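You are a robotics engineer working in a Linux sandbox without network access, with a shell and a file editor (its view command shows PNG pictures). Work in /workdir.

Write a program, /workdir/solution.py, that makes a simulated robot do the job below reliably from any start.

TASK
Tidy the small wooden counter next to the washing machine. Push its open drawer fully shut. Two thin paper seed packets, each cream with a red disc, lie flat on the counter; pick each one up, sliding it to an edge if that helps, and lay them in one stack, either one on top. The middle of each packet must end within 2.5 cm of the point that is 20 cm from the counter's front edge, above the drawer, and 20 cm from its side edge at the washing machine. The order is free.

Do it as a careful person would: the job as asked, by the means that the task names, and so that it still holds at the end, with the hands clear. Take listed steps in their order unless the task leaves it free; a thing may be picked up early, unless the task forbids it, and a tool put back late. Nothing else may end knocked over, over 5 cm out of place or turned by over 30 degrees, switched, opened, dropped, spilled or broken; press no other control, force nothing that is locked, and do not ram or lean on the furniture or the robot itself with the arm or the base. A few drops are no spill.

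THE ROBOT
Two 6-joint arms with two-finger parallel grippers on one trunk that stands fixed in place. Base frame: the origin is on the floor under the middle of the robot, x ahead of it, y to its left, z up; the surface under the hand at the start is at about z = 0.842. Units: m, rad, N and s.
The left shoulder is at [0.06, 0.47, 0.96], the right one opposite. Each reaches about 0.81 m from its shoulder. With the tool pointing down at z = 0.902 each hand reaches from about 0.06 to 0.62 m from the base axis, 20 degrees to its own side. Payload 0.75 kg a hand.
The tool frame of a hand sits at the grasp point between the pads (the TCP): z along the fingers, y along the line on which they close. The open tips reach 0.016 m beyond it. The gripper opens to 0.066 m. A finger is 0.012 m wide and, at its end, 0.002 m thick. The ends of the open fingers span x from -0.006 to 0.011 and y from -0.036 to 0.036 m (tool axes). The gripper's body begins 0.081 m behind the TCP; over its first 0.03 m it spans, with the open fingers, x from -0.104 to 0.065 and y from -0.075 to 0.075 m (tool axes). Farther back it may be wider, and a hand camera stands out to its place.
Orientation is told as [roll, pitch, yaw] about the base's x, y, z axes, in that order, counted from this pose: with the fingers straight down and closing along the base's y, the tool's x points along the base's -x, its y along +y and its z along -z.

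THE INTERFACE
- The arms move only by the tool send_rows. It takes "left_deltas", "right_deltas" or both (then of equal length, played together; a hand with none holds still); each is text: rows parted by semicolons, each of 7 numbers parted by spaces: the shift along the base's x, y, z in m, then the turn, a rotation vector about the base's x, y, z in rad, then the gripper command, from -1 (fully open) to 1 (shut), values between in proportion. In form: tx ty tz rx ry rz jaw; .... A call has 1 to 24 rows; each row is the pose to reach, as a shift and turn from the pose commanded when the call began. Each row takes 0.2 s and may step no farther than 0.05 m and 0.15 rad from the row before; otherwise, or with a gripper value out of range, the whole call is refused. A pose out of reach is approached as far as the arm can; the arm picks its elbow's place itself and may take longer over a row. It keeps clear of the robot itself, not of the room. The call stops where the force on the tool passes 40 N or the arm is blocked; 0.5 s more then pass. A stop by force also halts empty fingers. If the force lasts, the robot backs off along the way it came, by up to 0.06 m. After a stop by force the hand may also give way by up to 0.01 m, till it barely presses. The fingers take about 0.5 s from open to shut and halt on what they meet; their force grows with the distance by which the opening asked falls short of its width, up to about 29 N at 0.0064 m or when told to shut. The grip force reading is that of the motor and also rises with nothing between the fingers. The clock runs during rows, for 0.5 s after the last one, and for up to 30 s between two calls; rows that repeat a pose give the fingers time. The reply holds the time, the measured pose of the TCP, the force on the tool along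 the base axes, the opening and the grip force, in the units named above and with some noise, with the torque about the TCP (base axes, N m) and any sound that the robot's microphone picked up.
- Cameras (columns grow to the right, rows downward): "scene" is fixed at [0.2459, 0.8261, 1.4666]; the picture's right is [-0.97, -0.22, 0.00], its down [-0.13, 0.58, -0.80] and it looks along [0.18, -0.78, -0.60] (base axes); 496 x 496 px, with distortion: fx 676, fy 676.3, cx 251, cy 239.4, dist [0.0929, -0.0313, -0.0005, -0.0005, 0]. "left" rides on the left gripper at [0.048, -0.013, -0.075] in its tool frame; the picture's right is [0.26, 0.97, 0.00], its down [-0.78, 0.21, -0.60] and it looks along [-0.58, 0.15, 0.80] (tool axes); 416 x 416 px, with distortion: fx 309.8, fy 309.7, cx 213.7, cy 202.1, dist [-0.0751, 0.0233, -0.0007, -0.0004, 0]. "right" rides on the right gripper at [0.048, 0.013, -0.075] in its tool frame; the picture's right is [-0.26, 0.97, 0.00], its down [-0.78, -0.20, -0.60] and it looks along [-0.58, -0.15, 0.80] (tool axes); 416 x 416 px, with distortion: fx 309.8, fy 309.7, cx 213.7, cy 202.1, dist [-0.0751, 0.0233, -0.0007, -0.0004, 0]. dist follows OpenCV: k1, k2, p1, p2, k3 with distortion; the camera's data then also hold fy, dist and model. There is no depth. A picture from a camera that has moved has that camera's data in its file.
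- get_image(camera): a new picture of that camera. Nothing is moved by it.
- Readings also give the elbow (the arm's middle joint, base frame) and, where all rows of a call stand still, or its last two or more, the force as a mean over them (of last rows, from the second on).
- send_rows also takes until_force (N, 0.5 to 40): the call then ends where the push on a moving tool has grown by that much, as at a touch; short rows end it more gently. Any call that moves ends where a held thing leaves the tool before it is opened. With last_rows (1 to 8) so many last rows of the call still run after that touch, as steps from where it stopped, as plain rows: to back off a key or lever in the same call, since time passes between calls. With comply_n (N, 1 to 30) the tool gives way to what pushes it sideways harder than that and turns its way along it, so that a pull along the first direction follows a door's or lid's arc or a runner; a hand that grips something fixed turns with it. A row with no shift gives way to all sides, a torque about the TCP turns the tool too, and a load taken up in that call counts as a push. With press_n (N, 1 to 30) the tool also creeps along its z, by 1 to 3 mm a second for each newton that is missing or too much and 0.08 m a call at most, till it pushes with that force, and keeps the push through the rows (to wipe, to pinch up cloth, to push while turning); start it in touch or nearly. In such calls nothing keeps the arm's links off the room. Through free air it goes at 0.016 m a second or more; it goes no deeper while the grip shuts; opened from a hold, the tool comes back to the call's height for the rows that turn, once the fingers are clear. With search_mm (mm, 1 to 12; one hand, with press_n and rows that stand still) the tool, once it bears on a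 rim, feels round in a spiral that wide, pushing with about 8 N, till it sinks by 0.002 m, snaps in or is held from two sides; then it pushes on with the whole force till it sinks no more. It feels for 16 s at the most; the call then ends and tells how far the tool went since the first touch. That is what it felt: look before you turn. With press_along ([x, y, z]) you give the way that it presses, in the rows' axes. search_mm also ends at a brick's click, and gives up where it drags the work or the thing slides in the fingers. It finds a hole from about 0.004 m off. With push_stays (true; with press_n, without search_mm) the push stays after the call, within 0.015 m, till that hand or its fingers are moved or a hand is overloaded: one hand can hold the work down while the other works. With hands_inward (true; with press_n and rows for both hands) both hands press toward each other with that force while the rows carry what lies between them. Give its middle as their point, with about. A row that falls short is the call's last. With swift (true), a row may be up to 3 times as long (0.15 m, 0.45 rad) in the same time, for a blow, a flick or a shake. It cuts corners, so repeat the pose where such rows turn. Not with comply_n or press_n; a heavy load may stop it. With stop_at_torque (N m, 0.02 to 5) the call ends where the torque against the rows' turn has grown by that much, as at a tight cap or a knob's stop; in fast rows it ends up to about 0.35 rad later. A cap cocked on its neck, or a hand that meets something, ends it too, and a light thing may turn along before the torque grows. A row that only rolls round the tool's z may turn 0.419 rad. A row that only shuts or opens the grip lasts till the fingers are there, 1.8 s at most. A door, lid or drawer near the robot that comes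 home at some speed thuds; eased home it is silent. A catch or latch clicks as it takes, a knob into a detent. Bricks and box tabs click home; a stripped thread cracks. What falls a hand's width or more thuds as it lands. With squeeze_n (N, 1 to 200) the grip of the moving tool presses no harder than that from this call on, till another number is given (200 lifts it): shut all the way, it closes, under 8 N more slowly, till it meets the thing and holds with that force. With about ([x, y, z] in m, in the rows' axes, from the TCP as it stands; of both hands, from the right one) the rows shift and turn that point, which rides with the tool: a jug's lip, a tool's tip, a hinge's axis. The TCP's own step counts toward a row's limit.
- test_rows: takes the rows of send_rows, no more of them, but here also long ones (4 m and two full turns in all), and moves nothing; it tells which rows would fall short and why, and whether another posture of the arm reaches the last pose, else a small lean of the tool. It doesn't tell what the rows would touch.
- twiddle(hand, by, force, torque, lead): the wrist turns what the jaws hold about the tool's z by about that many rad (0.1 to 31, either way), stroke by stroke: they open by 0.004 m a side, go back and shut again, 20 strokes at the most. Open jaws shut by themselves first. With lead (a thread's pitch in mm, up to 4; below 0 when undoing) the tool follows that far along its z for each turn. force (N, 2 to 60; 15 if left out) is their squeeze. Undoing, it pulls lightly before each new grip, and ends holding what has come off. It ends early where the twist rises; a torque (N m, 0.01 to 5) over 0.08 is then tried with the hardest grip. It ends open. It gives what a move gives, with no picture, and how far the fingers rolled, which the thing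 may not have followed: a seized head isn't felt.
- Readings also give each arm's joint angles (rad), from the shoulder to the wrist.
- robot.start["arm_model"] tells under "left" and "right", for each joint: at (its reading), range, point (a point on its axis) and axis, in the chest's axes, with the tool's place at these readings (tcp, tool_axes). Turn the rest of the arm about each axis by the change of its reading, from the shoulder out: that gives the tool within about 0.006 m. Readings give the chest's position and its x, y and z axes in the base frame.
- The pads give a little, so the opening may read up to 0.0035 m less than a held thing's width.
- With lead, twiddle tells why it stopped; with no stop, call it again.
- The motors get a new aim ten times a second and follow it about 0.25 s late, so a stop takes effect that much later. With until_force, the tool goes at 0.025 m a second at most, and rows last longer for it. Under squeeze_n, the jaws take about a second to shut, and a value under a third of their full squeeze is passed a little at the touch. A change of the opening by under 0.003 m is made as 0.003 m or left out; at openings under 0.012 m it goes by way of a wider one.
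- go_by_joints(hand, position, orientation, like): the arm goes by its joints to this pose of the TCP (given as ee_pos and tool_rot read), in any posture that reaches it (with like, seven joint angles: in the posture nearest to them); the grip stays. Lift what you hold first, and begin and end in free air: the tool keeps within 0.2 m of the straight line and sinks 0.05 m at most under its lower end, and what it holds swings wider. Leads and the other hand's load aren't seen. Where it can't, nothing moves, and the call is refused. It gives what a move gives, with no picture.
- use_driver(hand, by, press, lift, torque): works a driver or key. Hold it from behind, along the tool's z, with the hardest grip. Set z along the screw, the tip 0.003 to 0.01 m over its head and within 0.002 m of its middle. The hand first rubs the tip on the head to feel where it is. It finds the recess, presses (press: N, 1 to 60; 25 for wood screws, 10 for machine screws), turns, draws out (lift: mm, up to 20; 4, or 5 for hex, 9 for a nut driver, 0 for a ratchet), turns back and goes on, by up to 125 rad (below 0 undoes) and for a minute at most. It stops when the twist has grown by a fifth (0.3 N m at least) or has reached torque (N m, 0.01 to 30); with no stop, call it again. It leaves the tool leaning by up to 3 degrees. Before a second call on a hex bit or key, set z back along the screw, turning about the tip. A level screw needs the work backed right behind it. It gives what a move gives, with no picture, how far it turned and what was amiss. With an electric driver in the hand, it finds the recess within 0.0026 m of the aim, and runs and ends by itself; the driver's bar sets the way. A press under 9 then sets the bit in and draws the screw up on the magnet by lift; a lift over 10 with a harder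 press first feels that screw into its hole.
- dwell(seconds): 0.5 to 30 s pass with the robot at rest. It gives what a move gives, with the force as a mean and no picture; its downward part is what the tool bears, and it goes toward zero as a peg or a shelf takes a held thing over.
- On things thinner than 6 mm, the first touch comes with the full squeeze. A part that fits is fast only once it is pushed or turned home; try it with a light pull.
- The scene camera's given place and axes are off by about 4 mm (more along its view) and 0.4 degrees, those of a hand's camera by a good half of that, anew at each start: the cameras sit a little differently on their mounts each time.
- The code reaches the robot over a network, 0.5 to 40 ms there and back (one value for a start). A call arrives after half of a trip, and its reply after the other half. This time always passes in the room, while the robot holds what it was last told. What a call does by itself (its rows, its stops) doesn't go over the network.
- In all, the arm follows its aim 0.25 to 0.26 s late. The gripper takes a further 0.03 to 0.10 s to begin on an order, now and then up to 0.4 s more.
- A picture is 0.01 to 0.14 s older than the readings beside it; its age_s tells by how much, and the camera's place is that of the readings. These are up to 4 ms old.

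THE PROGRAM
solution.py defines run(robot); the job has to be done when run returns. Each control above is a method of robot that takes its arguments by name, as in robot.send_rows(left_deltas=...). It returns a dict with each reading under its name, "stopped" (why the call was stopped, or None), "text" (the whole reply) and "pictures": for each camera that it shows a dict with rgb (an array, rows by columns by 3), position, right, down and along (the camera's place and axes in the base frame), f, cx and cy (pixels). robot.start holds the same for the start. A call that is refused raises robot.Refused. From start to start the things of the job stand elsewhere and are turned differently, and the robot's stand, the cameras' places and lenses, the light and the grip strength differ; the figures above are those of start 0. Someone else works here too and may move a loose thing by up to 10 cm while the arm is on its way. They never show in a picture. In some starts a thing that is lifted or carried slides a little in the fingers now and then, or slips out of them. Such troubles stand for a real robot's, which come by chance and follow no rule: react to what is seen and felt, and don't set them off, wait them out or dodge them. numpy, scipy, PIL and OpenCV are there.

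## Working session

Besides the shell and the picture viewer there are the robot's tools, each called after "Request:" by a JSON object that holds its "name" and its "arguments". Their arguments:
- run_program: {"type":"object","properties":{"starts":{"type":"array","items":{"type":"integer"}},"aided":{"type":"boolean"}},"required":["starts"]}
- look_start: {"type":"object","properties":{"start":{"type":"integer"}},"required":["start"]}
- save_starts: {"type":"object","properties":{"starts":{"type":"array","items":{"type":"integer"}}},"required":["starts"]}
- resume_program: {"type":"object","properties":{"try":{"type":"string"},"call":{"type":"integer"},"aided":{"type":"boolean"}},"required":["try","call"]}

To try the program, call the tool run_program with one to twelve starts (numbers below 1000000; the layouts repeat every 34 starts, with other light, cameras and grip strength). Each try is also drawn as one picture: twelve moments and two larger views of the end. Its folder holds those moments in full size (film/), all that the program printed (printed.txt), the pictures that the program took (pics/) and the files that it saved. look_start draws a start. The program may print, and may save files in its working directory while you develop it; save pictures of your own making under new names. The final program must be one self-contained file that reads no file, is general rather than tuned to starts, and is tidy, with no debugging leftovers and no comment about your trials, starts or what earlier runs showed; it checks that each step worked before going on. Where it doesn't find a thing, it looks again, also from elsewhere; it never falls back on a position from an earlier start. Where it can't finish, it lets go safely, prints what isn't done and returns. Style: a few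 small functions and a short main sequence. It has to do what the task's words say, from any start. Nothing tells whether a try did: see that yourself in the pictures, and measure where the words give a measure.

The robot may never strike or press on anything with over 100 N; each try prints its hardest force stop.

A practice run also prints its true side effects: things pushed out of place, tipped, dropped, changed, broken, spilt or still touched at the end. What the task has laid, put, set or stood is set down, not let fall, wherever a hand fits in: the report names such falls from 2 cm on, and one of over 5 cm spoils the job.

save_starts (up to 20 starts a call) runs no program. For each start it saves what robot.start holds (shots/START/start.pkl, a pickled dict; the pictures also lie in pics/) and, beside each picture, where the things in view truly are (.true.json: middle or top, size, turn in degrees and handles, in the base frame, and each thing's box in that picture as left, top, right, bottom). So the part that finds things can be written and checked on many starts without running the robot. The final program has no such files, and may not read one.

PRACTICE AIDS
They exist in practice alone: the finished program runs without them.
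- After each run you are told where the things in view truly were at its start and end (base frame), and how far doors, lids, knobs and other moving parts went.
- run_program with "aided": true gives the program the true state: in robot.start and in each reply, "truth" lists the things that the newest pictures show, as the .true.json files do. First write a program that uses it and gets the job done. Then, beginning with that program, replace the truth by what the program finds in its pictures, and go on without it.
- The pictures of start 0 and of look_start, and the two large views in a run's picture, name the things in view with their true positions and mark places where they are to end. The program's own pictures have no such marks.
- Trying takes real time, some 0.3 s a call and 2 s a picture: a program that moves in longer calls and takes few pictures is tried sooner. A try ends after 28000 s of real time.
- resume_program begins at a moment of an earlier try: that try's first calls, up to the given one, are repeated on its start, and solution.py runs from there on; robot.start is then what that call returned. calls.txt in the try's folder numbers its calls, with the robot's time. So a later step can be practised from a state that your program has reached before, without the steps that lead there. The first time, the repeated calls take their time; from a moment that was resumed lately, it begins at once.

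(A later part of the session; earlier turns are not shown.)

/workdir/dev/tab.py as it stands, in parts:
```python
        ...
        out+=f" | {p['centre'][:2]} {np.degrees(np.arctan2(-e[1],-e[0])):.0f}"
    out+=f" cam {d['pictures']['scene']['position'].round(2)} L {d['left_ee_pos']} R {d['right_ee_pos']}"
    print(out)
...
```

View /workdir/dev/m0.png

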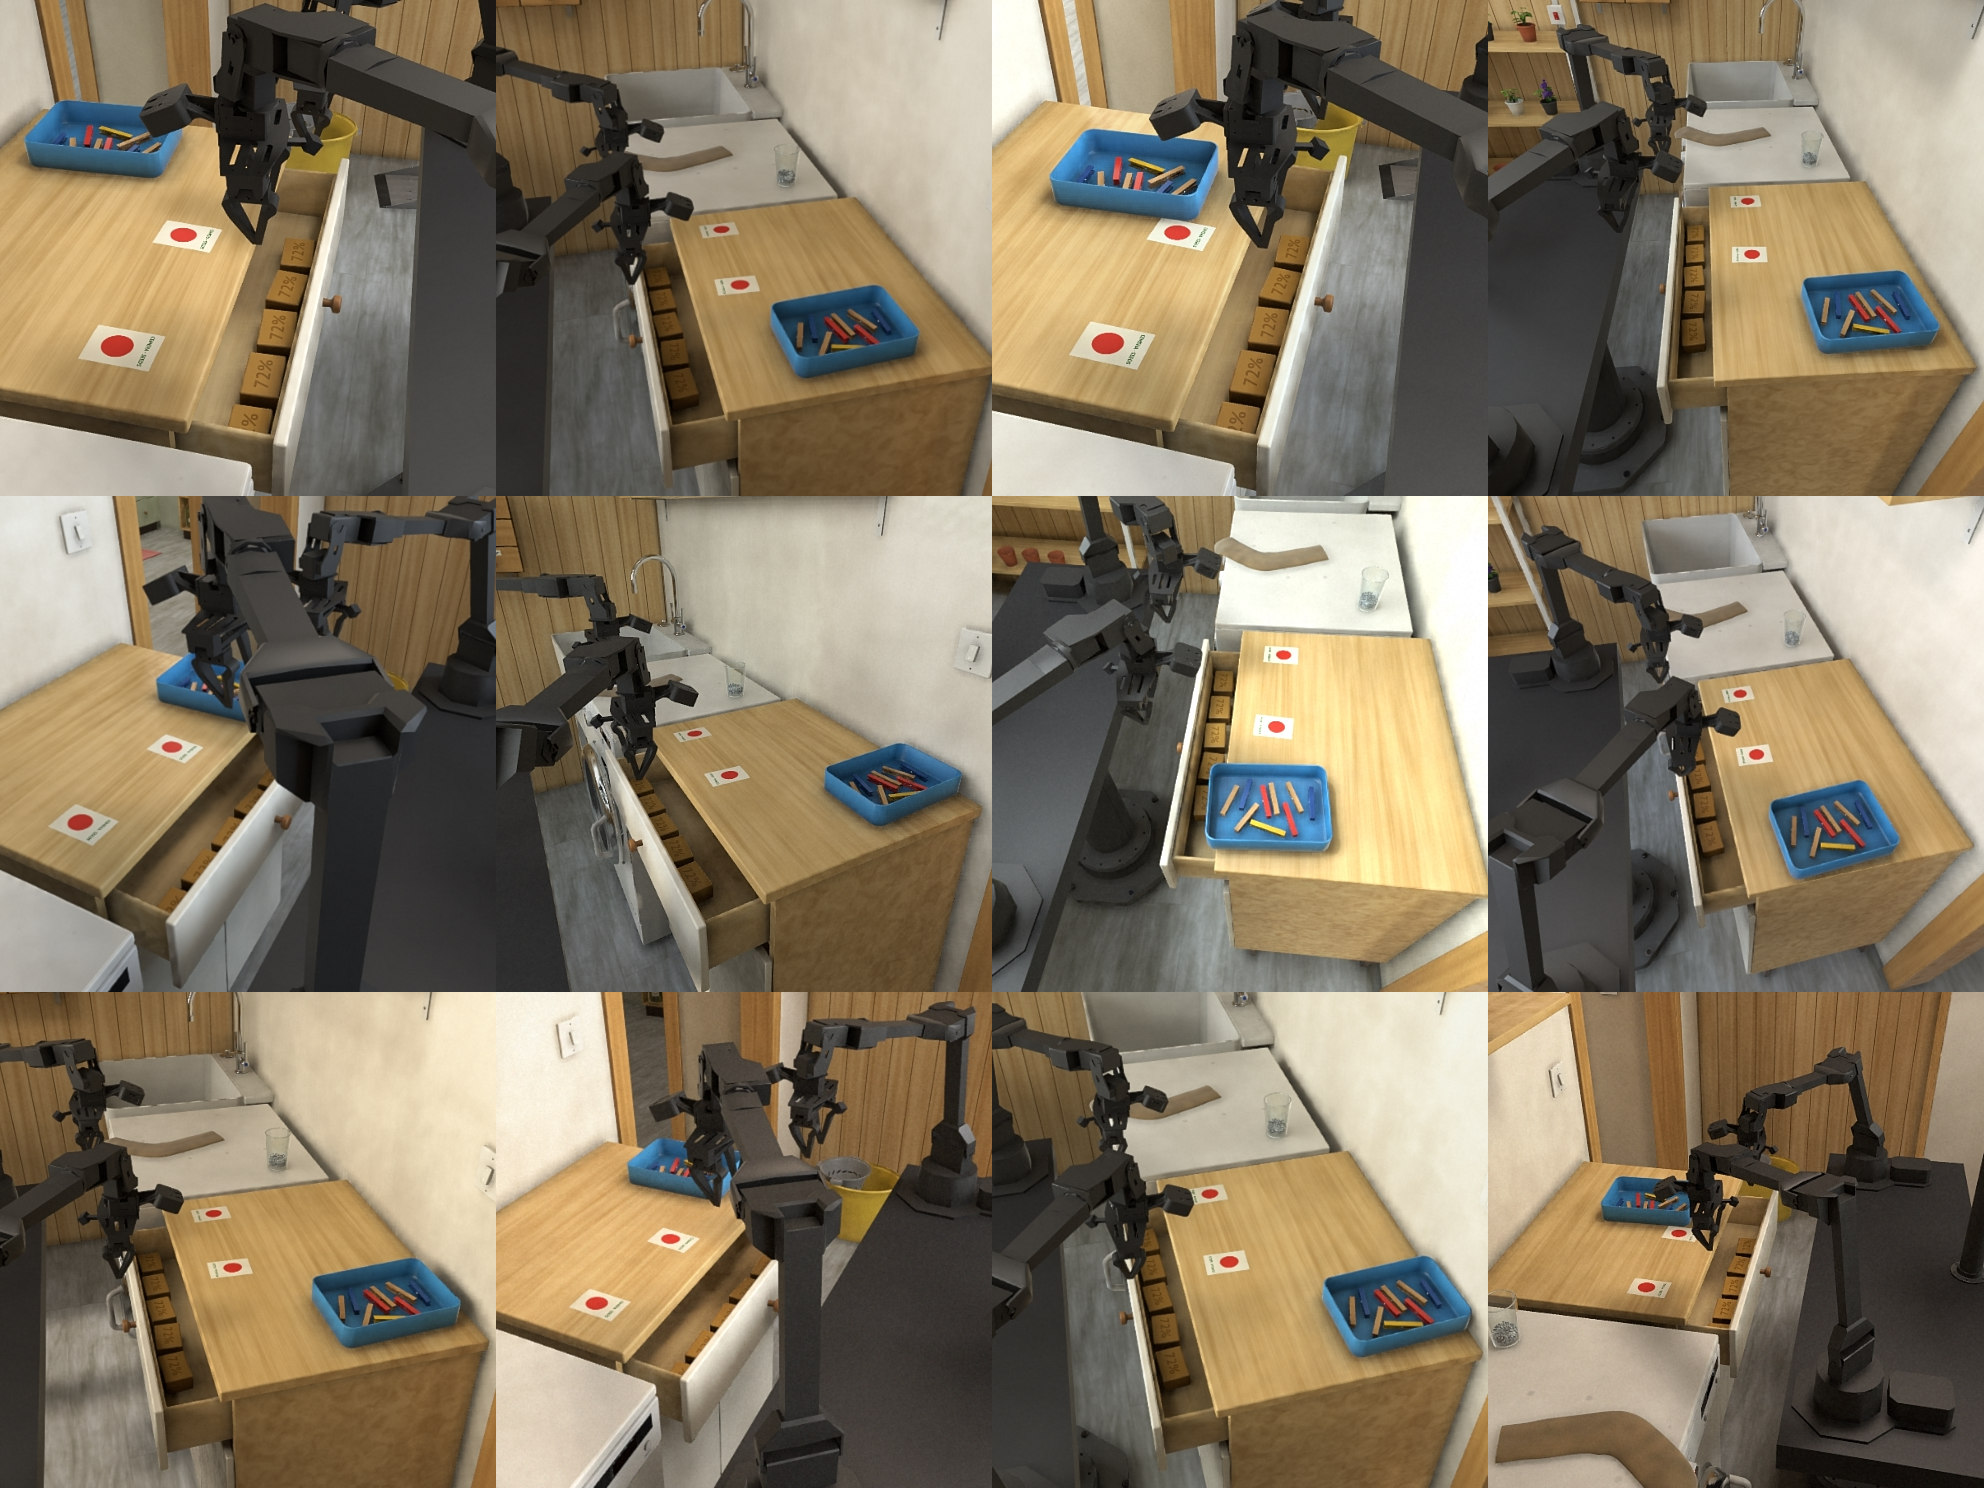

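View /workdir/dev/m1.png

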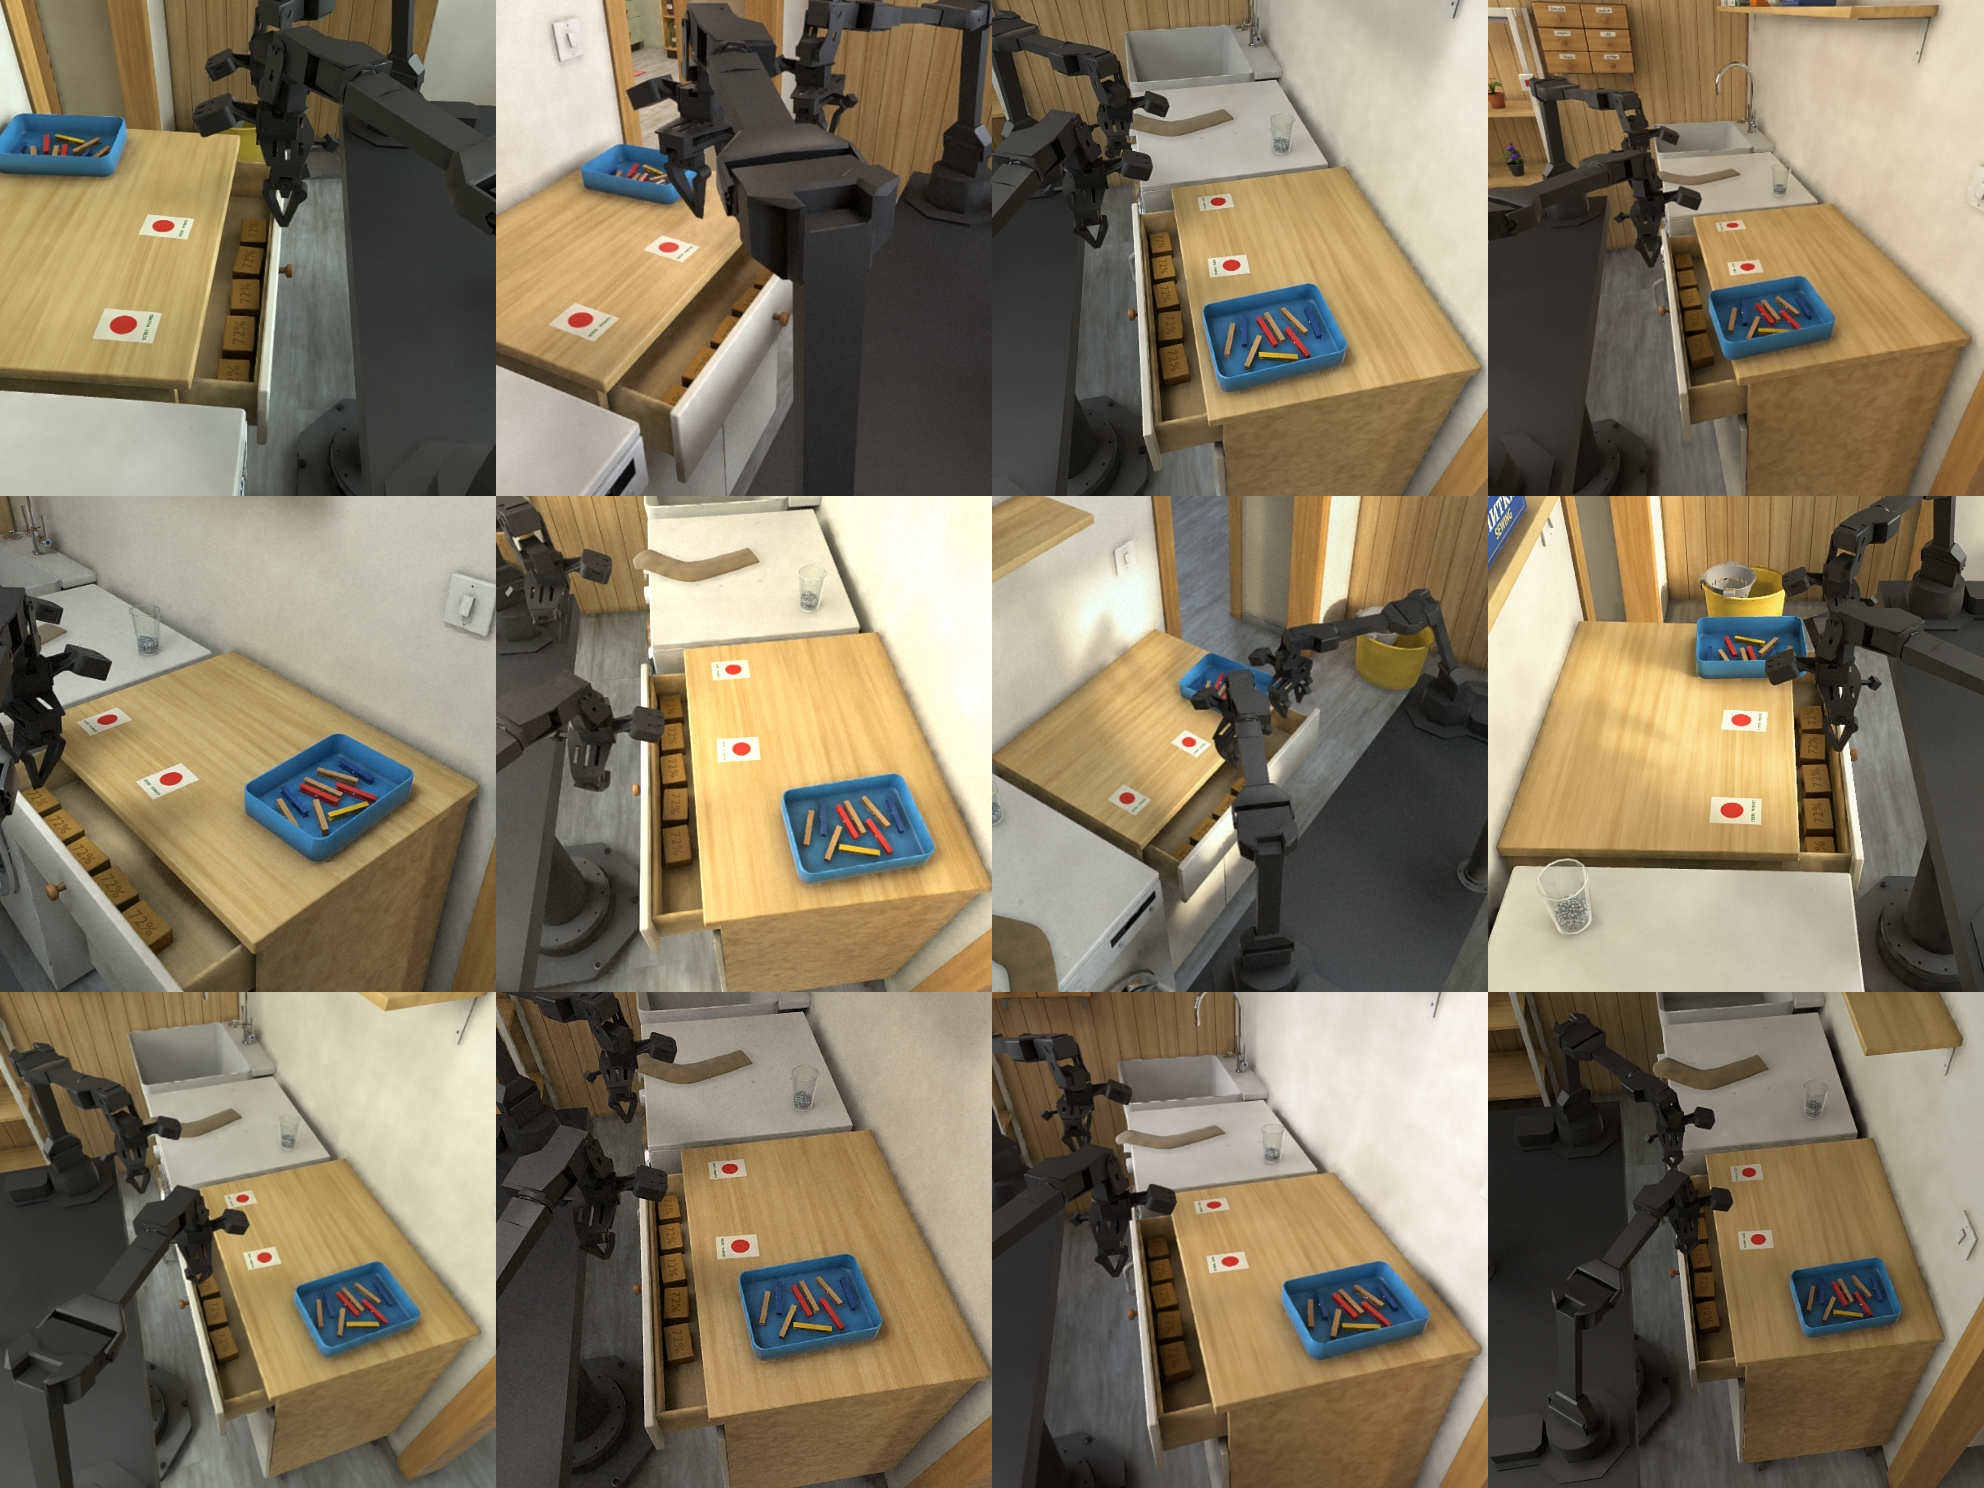

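View /workdir/dev/m2.png

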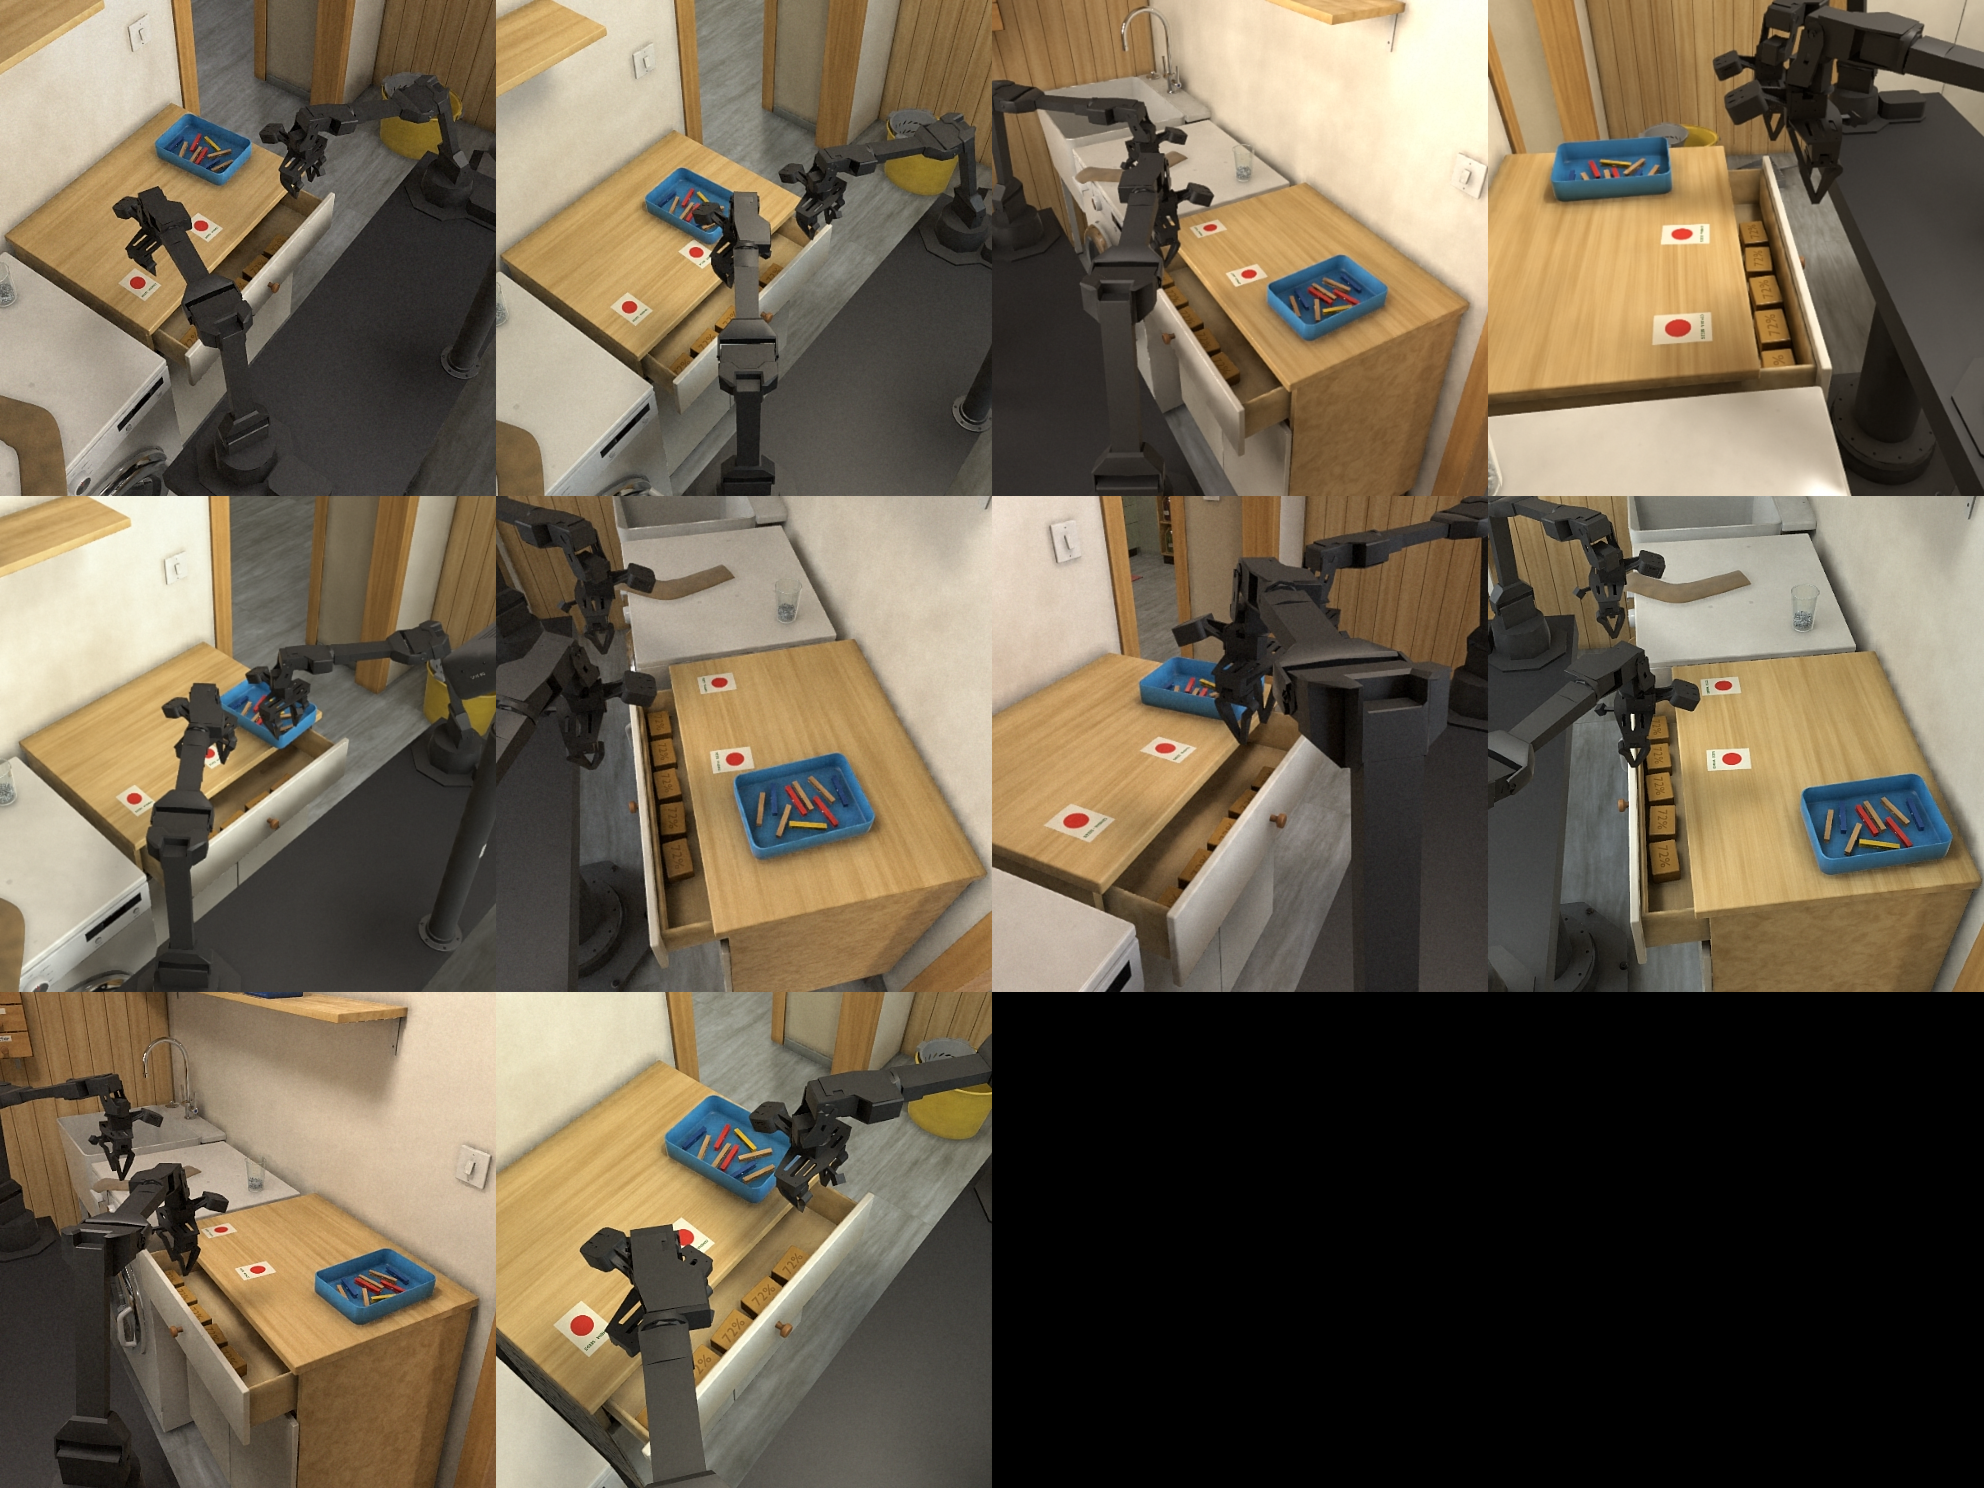

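```bash
cd /workdir; cat > dev/cam.py <<'E'
import pickle,json,numpy as np,cv2
def load(s): return pickle.load(open(f'/workdir/shots/{s}/start.pkl','rb'))
def truth(s):
    out=[]
    for c in ['scene','left','right']:
        for t in json.load(open(f'/workdir/shots/{s}/pics/000_{c}.true.json'))['things']:
            t=dict(t); t.pop('box',None)
            if t not in out: out.append(t)
    return out
def Rm(p): return np.array([p['right'],p['down'],p['along']],float)
def K(p): return np.array([[p['f'],0,p['cx']],[0,p['fy'],p['cy']],[0,0,1.]])
def proj(p,X):
    X=np.asarray(X,float); c=(X-np.array(p['position']))@Rm(p).T
    x=c[...,0]/c[...,2]; y=c[...,1]/c[...,2]
    k1,k2,p1,p2,k3=p['dist']; r=x*x+y*y; g=1+k1*r+k2*r*r+k3*r**3
    return np.stack([p['f']*(x*g+2*p1*x*y+p2*(r+2*x*x))+p['cx'],p['fy']*(y*g+p1*(r+2*y*y)+2*p2*x*y)+p['cy']],-1)
def ray(p,uv):
    n=cv2.undistortPoints(np.asarray(uv,float).reshape(-1,1,2),K(p),np.array(p['dist'],float)).reshape(-1,2)
    return np.c_[n,np.ones(len(n))]@Rm(p)
def onz(p,uv,z):
    d=ray(p,uv); o=np.array(p['position']); return o+d*((z-o[2])/d[:,2])[:,None]
def top(p,z,x0=0.1,x1=1.0,y0=-0.45,y1=0.55,res=0.002):
    xs=np.arange(x1,x0,-res); ys=np.arange(y1,y0,-res)
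    X,Y=np.meshgrid(xs,ys,indexing='ij')
    uv=proj(p,np.stack([X,Y,np.full_like(X,z)],-1)).astype(np.float32)
    return cv2.remap(p['rgb'],uv[...,0],uv[...,1],cv2.INTER_CUBIC)
def loadpic(path):
    p=json.load(open(path[:-4]+'.json')); p['rgb']=cv2.imread(path)[...,::-1].copy(); return p
E
cat > dev/a.py <<'E'
from cam import *
ims=[]
for s,z in [(27,0.855),(21,0.855),(24,0.855)]:
    p=load(s)['pictures']['scene']; t=top(p,z).copy()
    for x in np.arange(0.1,1.0,0.1): cv2.putText(t,f'{x:.1f}',(0,int((1.0-x)/0.002)),0,0.4,(255,0,0)); cv2.line(t,(0,int(round((1.0-x)/0.002))),(30,int(round((1.0-x)/0.002))),(255,0,0))
    cv2.rectangle(t,(int((0.55-0.37)/0.002),int((1-0.88)/0.002)),(int((0.55+0.31)/0.002),int((1-0.42)/0.002)),(0,255,0))
    ims.append(t)
cv2.imwrite('/workdir/dev/v.png',np.hstack(ims)[...,::-1])
E
cd dev; python3 a.py
```

```text
(no output)
```

View /workdir/dev/v.png

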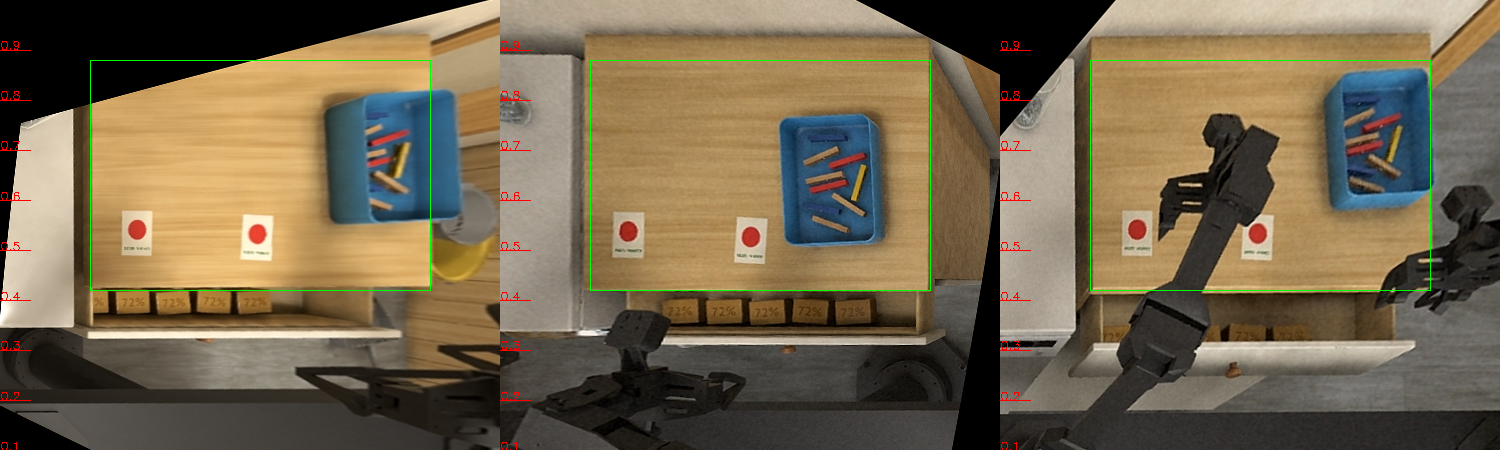

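```bash
cd /workdir; cat > dev/lib.py <<'E'
import numpy as np, cv2, pickle, time
from scipy.spatial.transform import Rotation as Rot
np.set_printoptions(precision=4, suppress=True, linewidth=200)
DOWN = np.diag([-1.0, 1.0, -1.0])
def rot_of(rpy): return Rot.from_euler('xyz', rpy).as_matrix() @ DOWN
def rpy_of(R): return Rot.from_matrix(R @ DOWN).as_euler('xyz')
def Rz(d): return Rot.from_euler('z', d, degrees=True).as_matrix()
def Ry(d): return Rot.from_euler('y', d, degrees=True).as_matrix()
def Rx(d): return Rot.from_euler('x', d, degrees=True).as_matrix()
def aim(heading, dip, roll=0):
    """fingers point toward heading (deg), dip deg below level; roll 0: closing level"""
    return Rz(heading) @ Ry(dip - 90) @ DOWN @ Rz(roll)
LOG = []
class Hand:
    def __init__(s, robot, side):
        s.robot, s.side, s.jaw = robot, side, -1.0
        s.take(robot.start)
        s.jaw = 1 - 2 * min(1, s.r[side + '_opening'] / 0.066)
    def take(s, r):
        s.r = r
        s.p = np.array(r[s.side + '_ee_pos'], float); s.R = rot_of(r[s.side + '_tool_rot'])
        s.F = np.array(r[s.side + '_contact_force'], float)
        s.q = np.array(r[s.side + '_joint angles'])
        s.open = r[s.side + '_opening']
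    def rows(s, dp, dr, jaw, step=0.04, turn=0.12, hold=0):
        n = max(1, int(np.ceil(max(np.linalg.norm(dp) / step, np.linalg.norm(dr) / turn))))
        return [np.r_[dp * k / n, dr * k / n, jaw] for k in list(range(1, n + 1)) + [n] * hold]
    def send(s, rows, **kw):
        txt = '; '.join(' '.join(f'{v:.5f}' for v in r) for r in rows)
        r = s.robot.send_rows(**{s.side + '_deltas': txt}, **kw); s.take(r); s.jaw = rows[-1][6]
        return r
    def shift(s, dp, dr=(0, 0, 0), jaw=None, step=0.04, turn=0.12, hold=0, **kw):
        dp = np.array(dp, float); dr = np.array(dr, float); jaw = s.jaw if jaw is None else jaw
        n = max(1, int(np.ceil(max(np.linalg.norm(dp) / step, np.linalg.norm(dr) / turn))))
        parts = int(np.ceil(n / (24 - hold)))
        for i in range(parts):
            r = s.send(s.rows(dp / parts, dr / parts, jaw, step * 1.0001, turn * 1.0001, hold if i == parts - 1 else 0), **kw)
            if r['stopped']: break
        return r
    def go(s, p=None, R=None, jaw=None, **kw):
        dp = np.zeros(3) if p is None else np.array(p) - s.p
        dr = np.zeros(3) if R is None else Rot.from_matrix(R @ s.R.T).as_rotvec()
        return s.shift(dp, dr, jaw, **kw)
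    def test(s, p, R):
        rows = [np.r_[np.array(p) - s.p, Rot.from_matrix(R @ s.R.T).as_rotvec(), s.jaw]]
        txt = '; '.join(' '.join(f'{v:.5f}' for v in r) for r in rows)
        return s.robot.test_rows(**{s.side + '_deltas': txt})['text']
    def show(s, tag=''):
        z = s.R[:, 2]
        print(f"{tag:14s} t={s.r['time']:.1f} p={s.p} head={np.degrees(np.arctan2(z[1], z[0])):.1f} dip={np.degrees(np.arcsin(-z[2])):.1f} xz={np.degrees(np.arcsin(s.R[2,0])):.1f} F={s.F} open={s.open} gf={s.r[s.side+'_gripper_force']} q={s.q[[0,1,3,4,5,6]]} stop={s.r['stopped']}")
def things(r, name):
    t = r.get('truth'); t = t['things'] if isinstance(t, dict) else t
    return [x for x in (t or []) if x['name'] == name]
E
cat > dev/e1.py <<'E'
def run(robot):
    L = Hand(robot, 'left'); Rr = Hand(robot, 'right')
    print(type(robot.start.get('truth')), [a for a in dir(robot) if not a.startswith('_')])
    t0=time.time()
    r = Rr.go([0.25, -0.35, 1.1], aim(20, 90)); print(r['text']); print(list(r.keys()), list(r['pictures']), time.time()-t0)
    for y in (0.28, 0.04, -0.05):
        for head in (0, -25):
            for dip in (0, 15):
                for roll in (90, -90):
                    print(y, head, dip, roll, aim(head,dip,roll)[:,1], L.test([0.41, y, 0.856], aim(head, dip, roll))[:300])
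    L.go([0.29, 0.14, 0.95], aim(0, 75), jaw=1); L.show('above')
    r=robot.get_image(camera='left'); print(r['text'], list(r.keys()))
    L.go([0.285, 0.14, 0.785], aim(0, 75)); L.show('down')
    robot.get_image(camera='scene')
    for x, dip in ((0.32, 70), (0.35, 60), (0.38, 50), (0.40, 45), (0.42, 45), (0.43,45), (0.44,45), (0.45,45)):
        L.go([x, 0.14, 0.785], aim(0, dip), step=0.01, hold=2); L.show('push')
        print([l for l in L.r['text'].split('\n') if not l.startswith(('left','right','chest','time'))])
    r=robot.get_image(camera='scene'); print(things(r,'soap cupboard drawer'))
    L.go([0.36, 0.14, 0.82]); L.go([0.36, 0.14, 1.0]); L.show('up')
E
cat > mk.sh <<'E'
#!/bin/bash
cd /workdir; cat dev/lib.py dev/$1.py > solution.py; python3 -m py_compile solution.py
E
chmod +x mk.sh; ./mk.sh e1
```

```text
(no output)
```

Request:
{"name": "run_program", "arguments": {"starts": [0], "aided": true}}

```text
start 0: the program ran to its end; ended at 21 s after 40 calls; force stops 2, the hardest at 57 N; side effects: none; picture: runs/004_start0/film.png
truly, at the start (base frame, m): soap cupboard drawer middle [0.47, 0.03, 0.735], slid to 0.12 (shut 0.0, open 0.336); seed packet middle [0.53, 0.28, 0.856], its own corners [[0.575, 0.249, 0.855], [0.576, 0.309, 0.855], [0.486, 0.311, 0.855], [0.485, 0.251, 0.855]], 100% lying open; folding top top [0.65, 0.03, 0.855], turned -90.0 degrees; seed packet middle [0.52, 0.04, 0.856], its own corners [[0.563, 0.008, 0.855], [0.567, 0.067, 0.855], [0.477, 0.072, 0.855], [0.473, 0.013, 0.855]], 100% lying open; laundry soap bar middle [0.371, -0.009, 0.724], turned -94.0 degrees; laundry soap bar middle [0.37, -0.105, 0.724], turned -86.0 degrees; laundry soap bar middle [0.369, 0.087, 0.724], turned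 -86.0 degrees; laundry soap bar middle [0.371, 0.281, 0.724], turned -88.0 degrees; laundry soap bar middle [0.371, 0.183, 0.724], turned -88.0 degrees; second peg jaw middle [0.657, -0.168, 0.869], turned to -0.0 degrees (shut 0.0, open 9.0); washing machine start button middle [0.334, 0.445, 0.76], slid to -0.0 (shut 0.0, open 0.002); third peg jaw middle [0.689, -0.147, 0.869], turned to -0.0 degrees (shut 0.0, open 9.0); seventh peg jaw middle [0.696, -0.2, 0.869], turned to -0.0 degrees (shut 0.0, open 9.0); wooden clothes peg middle [0.695, -0.202, 0.862], turned 57.0 degrees; sixth peg jaw middle [0.731, -0.16, 0.869], turned to -0.0 degrees (shut 0.0, open 9.0); red clothes peg middle [0.731, -0.163, 0.862], turned 104.0 degrees
truly, at the end (base frame, m): soap cupboard drawer middle [0.59, 0.03, 0.735], slid to -0.0 (shut 0.0, open 0.336); seed packet middle [0.53, 0.28, 0.856], its own corners [[0.575, 0.249, 0.855], [0.576, 0.309, 0.855], [0.486, 0.311, 0.855], [0.485, 0.251, 0.855]], 100% lying open; folding top top [0.65, 0.03, 0.855], turned -90.0 degrees; seed packet middle [0.52, 0.04, 0.856], its own corners [[0.563, 0.008, 0.855], [0.567, 0.067, 0.855], [0.477, 0.072, 0.855], [0.473, 0.013, 0.855]], 100% lying open; laundry soap bar middle [0.491, 0.183, 0.724], turned -88.0 degrees; laundry soap bar middle [0.489, 0.087, 0.724], turned -86.0 degrees; laundry soap bar middle [0.491, 0.281, 0.724], turned -88.0 degrees; laundry soap bar middle [0.491, -0.009, 0.724], turned -94.0 degrees; laundry soap bar middle [0.49, -0.105, 0.724], turned -86.0 degrees
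truly, parts that move: soap cupboard drawer slides from 0 (shut) to 336 (open) mm: 120 at the start, -0 to 120 on the way, -0 at the end; second peg jaw turns from 0 (shut) to 9 (open) degrees: -0 at the start, -0 to -0 on the way, -0 at the end; washing machine start button slides from 0 (shut) to 2 (open) mm: -0 at the start, -0 to -0 on the way, -0 at the end; third peg jaw turns from 0 (shut) to 9 (open) degrees: -0 at the start, -0 to -0 on the way, -0 at the end; seventh peg jaw turns from 0 (shut) to 9 (open) degrees: -0 at the start, -0 to -0 on the way, -0 at the end; sixth peg jaw turns from 0 (shut) to 9 (open) degrees: -0 at the start, -0 to -0 on the way, -0 at the end; soap cupboard left door turns from 0 (shut) to 92 (open) degrees: 0 at the start, 0 to 0 on the way, 0 at the end
1.4 q=[ 1.091  0.426  2.025 -0.428  0.604  1.438] stop=None
push           t=8.1 p=[0.3122 0.1411 0.7805] head=1.7 dip=70.7 xz=-19.3 F=[-9.7 12.   5.3] open=0.0 gf=21.4 q=[ 1.059  0.469  1.981 -0.546  0.6    1.482] stop=None
[]
push           t=9.8 p=[0.3485 0.1392 0.7833] head=-0.2 dip=60.2 xz=-29.8 F=[-7.8  5.3  4.1] open=0.0 gf=20.9 q=[ 1.051  0.504  1.979 -0.909  0.576  1.808] stop=None
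[]
push           t=11.5 p=[0.3789 0.1374 0.7848] head=-1.3 dip=50.3 xz=-39.7 F=[-10.6   7.4   5.3] open=0.0 gf=22.4 q=[ 1.045  0.555  1.974 -1.265  0.609  2.124] stop=None
[]
push           t=13.1 p=[0.4001 0.1389 0.7864] head=0.0 dip=44.7 xz=-45.3 F=[-7.1  1.2  4.7] open=0.0 gf=21.6 q=[ 1.031  0.595  1.951 -1.417  0.665  2.243] stop=None
[]
push           t=14.4 p=[0.4193 0.1398 0.7857] head=0.1 dip=44.4 xz=-45.6 F=[-12.    5.8   8. ] open=0.0 gf=21.9 q=[ 0.991  0.616  1.909 -1.426  0.649  2.213] stop=None
[]
push           t=15.8 p=[0.4233 0.139  0.784 ] head=0.2 dip=45.5 xz=-44.5 F=[-28.   16.4  14.1] open=0.0 gf=21.5 q=[ 0.977  0.621  1.89  -1.391  0.634  2.157] stop=None
['heard: thud']
push           t=16.7 p=[0.4231 0.1365 0.7816] head=-0.3 dip=46.4 xz=-43.6 F=[-13.7   5.    7.1] open=0.0 gf=0.0 q=[ 0.976  0.627  1.88  -1.37   0.62   2.136] stop=stopped in row 2 (left hand): the force on the tool passed its limit at 57 N (the readings are from after the stop); the commanded pose is now the measured one
['stops so far: 1, the hardest at 57 N', 'stopped in row 2 (left hand): the force on the tool passed its limit at 57 N (the readings are from after the stop); the commanded pose is now the measured one']
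push           t=18.0 p=[0.4228 0.1359 0.7812] head=-0.4 dip=46.4 xz=-43.6 F=[-0.2 -2.6  1.1] open=0.0 gf=0.1 q=[ 0.977  0.628  1.88  -1.372  0.62   2.129] stop=stopped in row 4 (left hand): the force on the tool passed its limit at 41 N (the readings are from after the stop); the commanded pose is now the measured one
['stops so far: 2, the hardest at 57 N', 'stopped in row 4 (left hand): the force on the tool passed its limit at 41 N (the readings are from after the stop); the commanded pose is now the measured one']
[{'name': 'soap cupboard drawer', 'centre': [0.59, 0.03, 0.735], 'handles': [[0.407, 0.03, 0.755]], 'moves': 'slides', 'axis': [-1.0, 0.0, 0.0], 'now': -0.0, 'shut_open': [0.0, 0.336]}]
up             t=20.5 p=[0.3592 0.1408 0.9959] head=1.1 dip=46.5 xz=-43.4 F=[ 1.6  1.  -7.9] open=0.0 gf=0.1 q=[ 1.117  0.105  1.845 -0.831  1.002  1.489] stop=None
```

```bash
cd /workdir/runs/004_start0; ls . pics film; head -62 printed.txt | cut -c1-330; head -5 calls.txt | cut -c1-200
```

```text
.:
calls.txt
film
film.png
pics
printed.txt
solution.py

film:
00_0s.png
01_6s.png
02_6s.png
03_6s.png
04_6s.png
05_12s.png
06_12s.png
07_17s.png
08_17s.png
09_18s.png
10_18s.png
11_21s.png

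pics:
000_left.json
000_left.png
000_right.json
000_right.png
000_scene.json
000_scene.png
027_left.json
027_left.png
030_scene.json
030_scene.png
041_scene.json
041_scene.png
<class 'list'> ['Refused', 'start']
time: 2.5
left_ee_pos: [0.3729, 0.2414, 1.0523]
left_tool_rot: [0.002, 0.012, 0.002]
left_contact_force: [-0.8, -1.6, -0.4]
left_torque: [0.07, -0.08, 0.06]
left_opening: 0.066
left_gripper_force: 0.0
left_joint angles: [0.628, 0.103, 0.0, 1.47, 0.005, 1.583, 0.628]
left_elbow: [0.133, 0.4169, 1.2521]
right_ee_pos: [0.2541, -0.3468, 1.1075]
right_tool_rot: [0.016, 0.004, 0.351]
right_contact_force: [8.1, 6.9, 5.6]
right_torque: [0.1, -0.34, -0.07]
right_opening: 0.066
right_gripper_force: 0.2
right_joint angles: [0.552, -0.414, 0.0, 1.822, 0.016, 1.735, 0.202]
right_elbow: [0.0041, -0.5049, 1.259]
right joints allow a turn about the tool's z of: [2.793, -3.142]
chest position: [-0.0, 0.0, 0.96]
chest axes: [[1.0, 0.0, 0.0], [0.0, 1.0, 0.0], [0.0, 0.0, 1.0]]
['stopped', 'text', 'time', 'left_ee_pos', 'left_tool_rot', 'left_contact_force', 'left_torque', 'left_opening', 'left_gripper_force', 'left_joint angles', 'left_elbow', 'right_ee_pos', 'right_tool_rot', 'right_contact_force', 'right_torque', 'right_opening', 'right_gripper_force', 'right_joint angles', 'right_elbow', "right joi
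0.28 0 0 90 [0. 0. 1.] every row is in reach
0.28 0 0 -90 [-0.  0. -1.] left hand would fall short: row 1 (row 1: joint 6 at its end (1 is at the shoulder); short by 0.093 m and 0.96 rad; another posture of the arm reaches the last pose)
0.28 0 15 90 [0.2588 0.     0.9659] every row is in reach
0.28 0 15 -90 [-0.2588  0.     -0.9659] left hand would fall short: row 1 (row 1: joint 6 at its end (1 is at the shoulder); short by 0.077 m and 0.733 rad; another posture of the arm reaches the last pose)
0.28 -25 0 90 [0. 0. 1.] every row is in reach
0.28 -25 0 -90 [-0.  0. -1.] left hand would fall short: row 1 (row 1: joint 4 at its end (1 is at the shoulder); short by 0.031 m and 0.279 rad; another posture of the arm reaches the last pose)
0.28 -25 15 90 [ 0.2346 -0.1094  0.9659] every row is in reach
0.28 -25 15 -90 [-0.2346  0.1094 -0.9659] left hand would fall short: row 1 (row 1: joint 4 at its end (1 is at the shoulder); short by 0.033 m and 0.279 rad; another posture of the arm reaches the last pose)
0.04 0 0 90 [0. 0. 1.] every row is in reach
0.04 0 0 -90 [-0.  0. -1.] left hand would fall short: row 1 (row 1: joint 6 at its end (1 is at the shoulder); short by 0.121 m and 0.89 rad; another posture of the arm reaches the last pose)
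0.04 0 15 90 [0.2588 0.     0.9659] every row is in reach
0.04 0 15 -90 [-0.2588  0.     -0.9659] left hand would fall short: row 1 (row 1: joint 6 at its end (1 is at the shoulder); short by 0.097 m and 0.681 rad; another posture of the arm reaches the last pose)
0.04 -25 0 90 [0. 0. 1.] every row is in reach
0.04 -25 0 -90 [-0.  0. -1.] left hand would fall short: row 1 (row 1: the arm can't take that pose from this posture; short by 0.129 m and 0.855 rad; another posture of the arm reaches the last pose)
0.04 -25 15 90 [ 0.2346 -0.1094  0.9659] every row is in reach
0.04 -25 15 -90 [-0.2346  0.1094 -0.9659] left hand would fall short: row 1 (row 1: joint 6 at its end (1 is at the shoulder); short by 0.096 m and 0.576 rad; another posture of the arm reaches the last pose)
-0.05 0 0 90 [0. 0. 1.] every row is in reach
-0.05 0 0 -90 [-0.  0. -1.] left hand would fall short: row 1 (row 1: joint 6 at its end (1 is at the shoulder); short by 0.141 m and 0.855 rad; another posture of the arm reaches the last pose)
-0.05 0 15 90 [0.2588 0.     0.9659] every row is in reach
-0.05 0 15 -90 [-0.2588  0.     -0.9659] left hand would fall short: row 1 (row 1: joint 6 at its end (1 is at the shoulder); short by 0.109 m and 0.611 rad; another posture of the arm reaches the last pose)
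-0.05 -25 0 90 [0. 0. 1.] every row is in reach
-0.05 -25 0 -90 [-0.  0. -1.] left hand would fall short: row 1 (row 1: joint 6 at its end (1 is at the shoulder); short by 0.146 m and 0.768 rad; another posture of the arm reaches the last pose)
-0.05 -25 15 90 [ 0.2346 -0.1094  0.9659] every row is in reach
-0.05 -25 15 -90 [-0.2346  0.1094 -0.9659] left hand would fall short: row 1 (row 1: joint 6 at its end (1 is at the shoulder); short by 0.109 m and 0.524 rad; another posture of the arm reaches the last pose)
above          t=4.7 p=[0.2923 0.1407 0.9567] head=-2.1 dip=74.8 xz=-15.2 F=[ 0.6 -1.6  6.5] open=0.0 gf=21.4 q=[ 1.068  0.108  1.81  -0.253  1.098  1.169] stop=None
taken ['stopped', 'text', 'taken', 'truth', 'pictures']
down           t=6.3 p=[0.284  0.1419 0.7851] head=-0.5 dip=74.4 xz=-15.6 F=[ 2.  -2.4  5. ] open=0.0 gf=21.4 q=[ 1.091  0.426  2.025 -0.428  0.604  1.438] stop=None
push           t=8.1 p=[0.3122 0.1411 0.7805] head=1.7 dip=70.7 xz=-19.3 F=[-9.7 12.   5.3] open=0.0 gf=21.4 q=[ 1.059  0.469  1.981 -0.546  0.6    1.482] stop=None
[]
push           t=9.8 p=[0.3485 0.1392 0.7833] head=-0.2 dip=60.2 xz=-29.8 F=[-7.8  5.3  4.1] open=0.0 gf=20.9 q=[ 1.051  0.504  1.979 -0.909  0.576  1.808] stop=None
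[]
push           t=11.5 p=[0.3789 0.1374 0.7848] head=-1.3 dip=50.3 xz=-39.7 F=[-10.6   7.4   5.3] open=0.0 gf=22.4 q=[ 1.045  0.555  1.974 -1.265  0.609  2.124] stop=None
[]
push           t=13.1 p=[0.4001 0.1389 0.7864] head=0.0 dip=44.7 xz=-45.3 F=[-7.1  1.2  4.7] open=0.0 gf=21.6 q=[ 1.031  0.595  1.951 -1.417  0.665  2.243] stop=None
[]
push           t=14.4 p=[0.4193 0.1398 0.7857] head=0.1 dip=44.4 xz=-45.6 F=[-12.    5.8   8. ] open=0.0 gf=21.9 q=[ 0.991  0.616  1.909 -1.426  0.649  2.213] stop=None
[]
push           t=15.8 p=[0.4233 0.139  0.784 ] head=0.2 dip=45.5 xz=-44.5 F=[-28.   16.4  14.1] open=0.0 gf=21.5 q=[ 0.977  0.621  1.89  -1.391  0.634  2.157] stop=None
['heard: thud']
push           t=16.7 p=[0.4231 0.1365 0.7816] head=-0.3 dip=46.4 xz=-43.6 F=[-13.7   5.    7.1] open=0.0 gf=0.0 q=[ 0.976  0.627  1.88  -1.37   0.62   2.136] stop=stopped in row 2 (left hand): the force on the tool passed its limit at 57 N (the readings are from after the stop); the commanded pose is now the measured one
1 2.5 s send_rows
2 2.5 s test_rows
3 2.5 s test_rows
4 2.5 s test_rows
5 2.6 s test_rows
```

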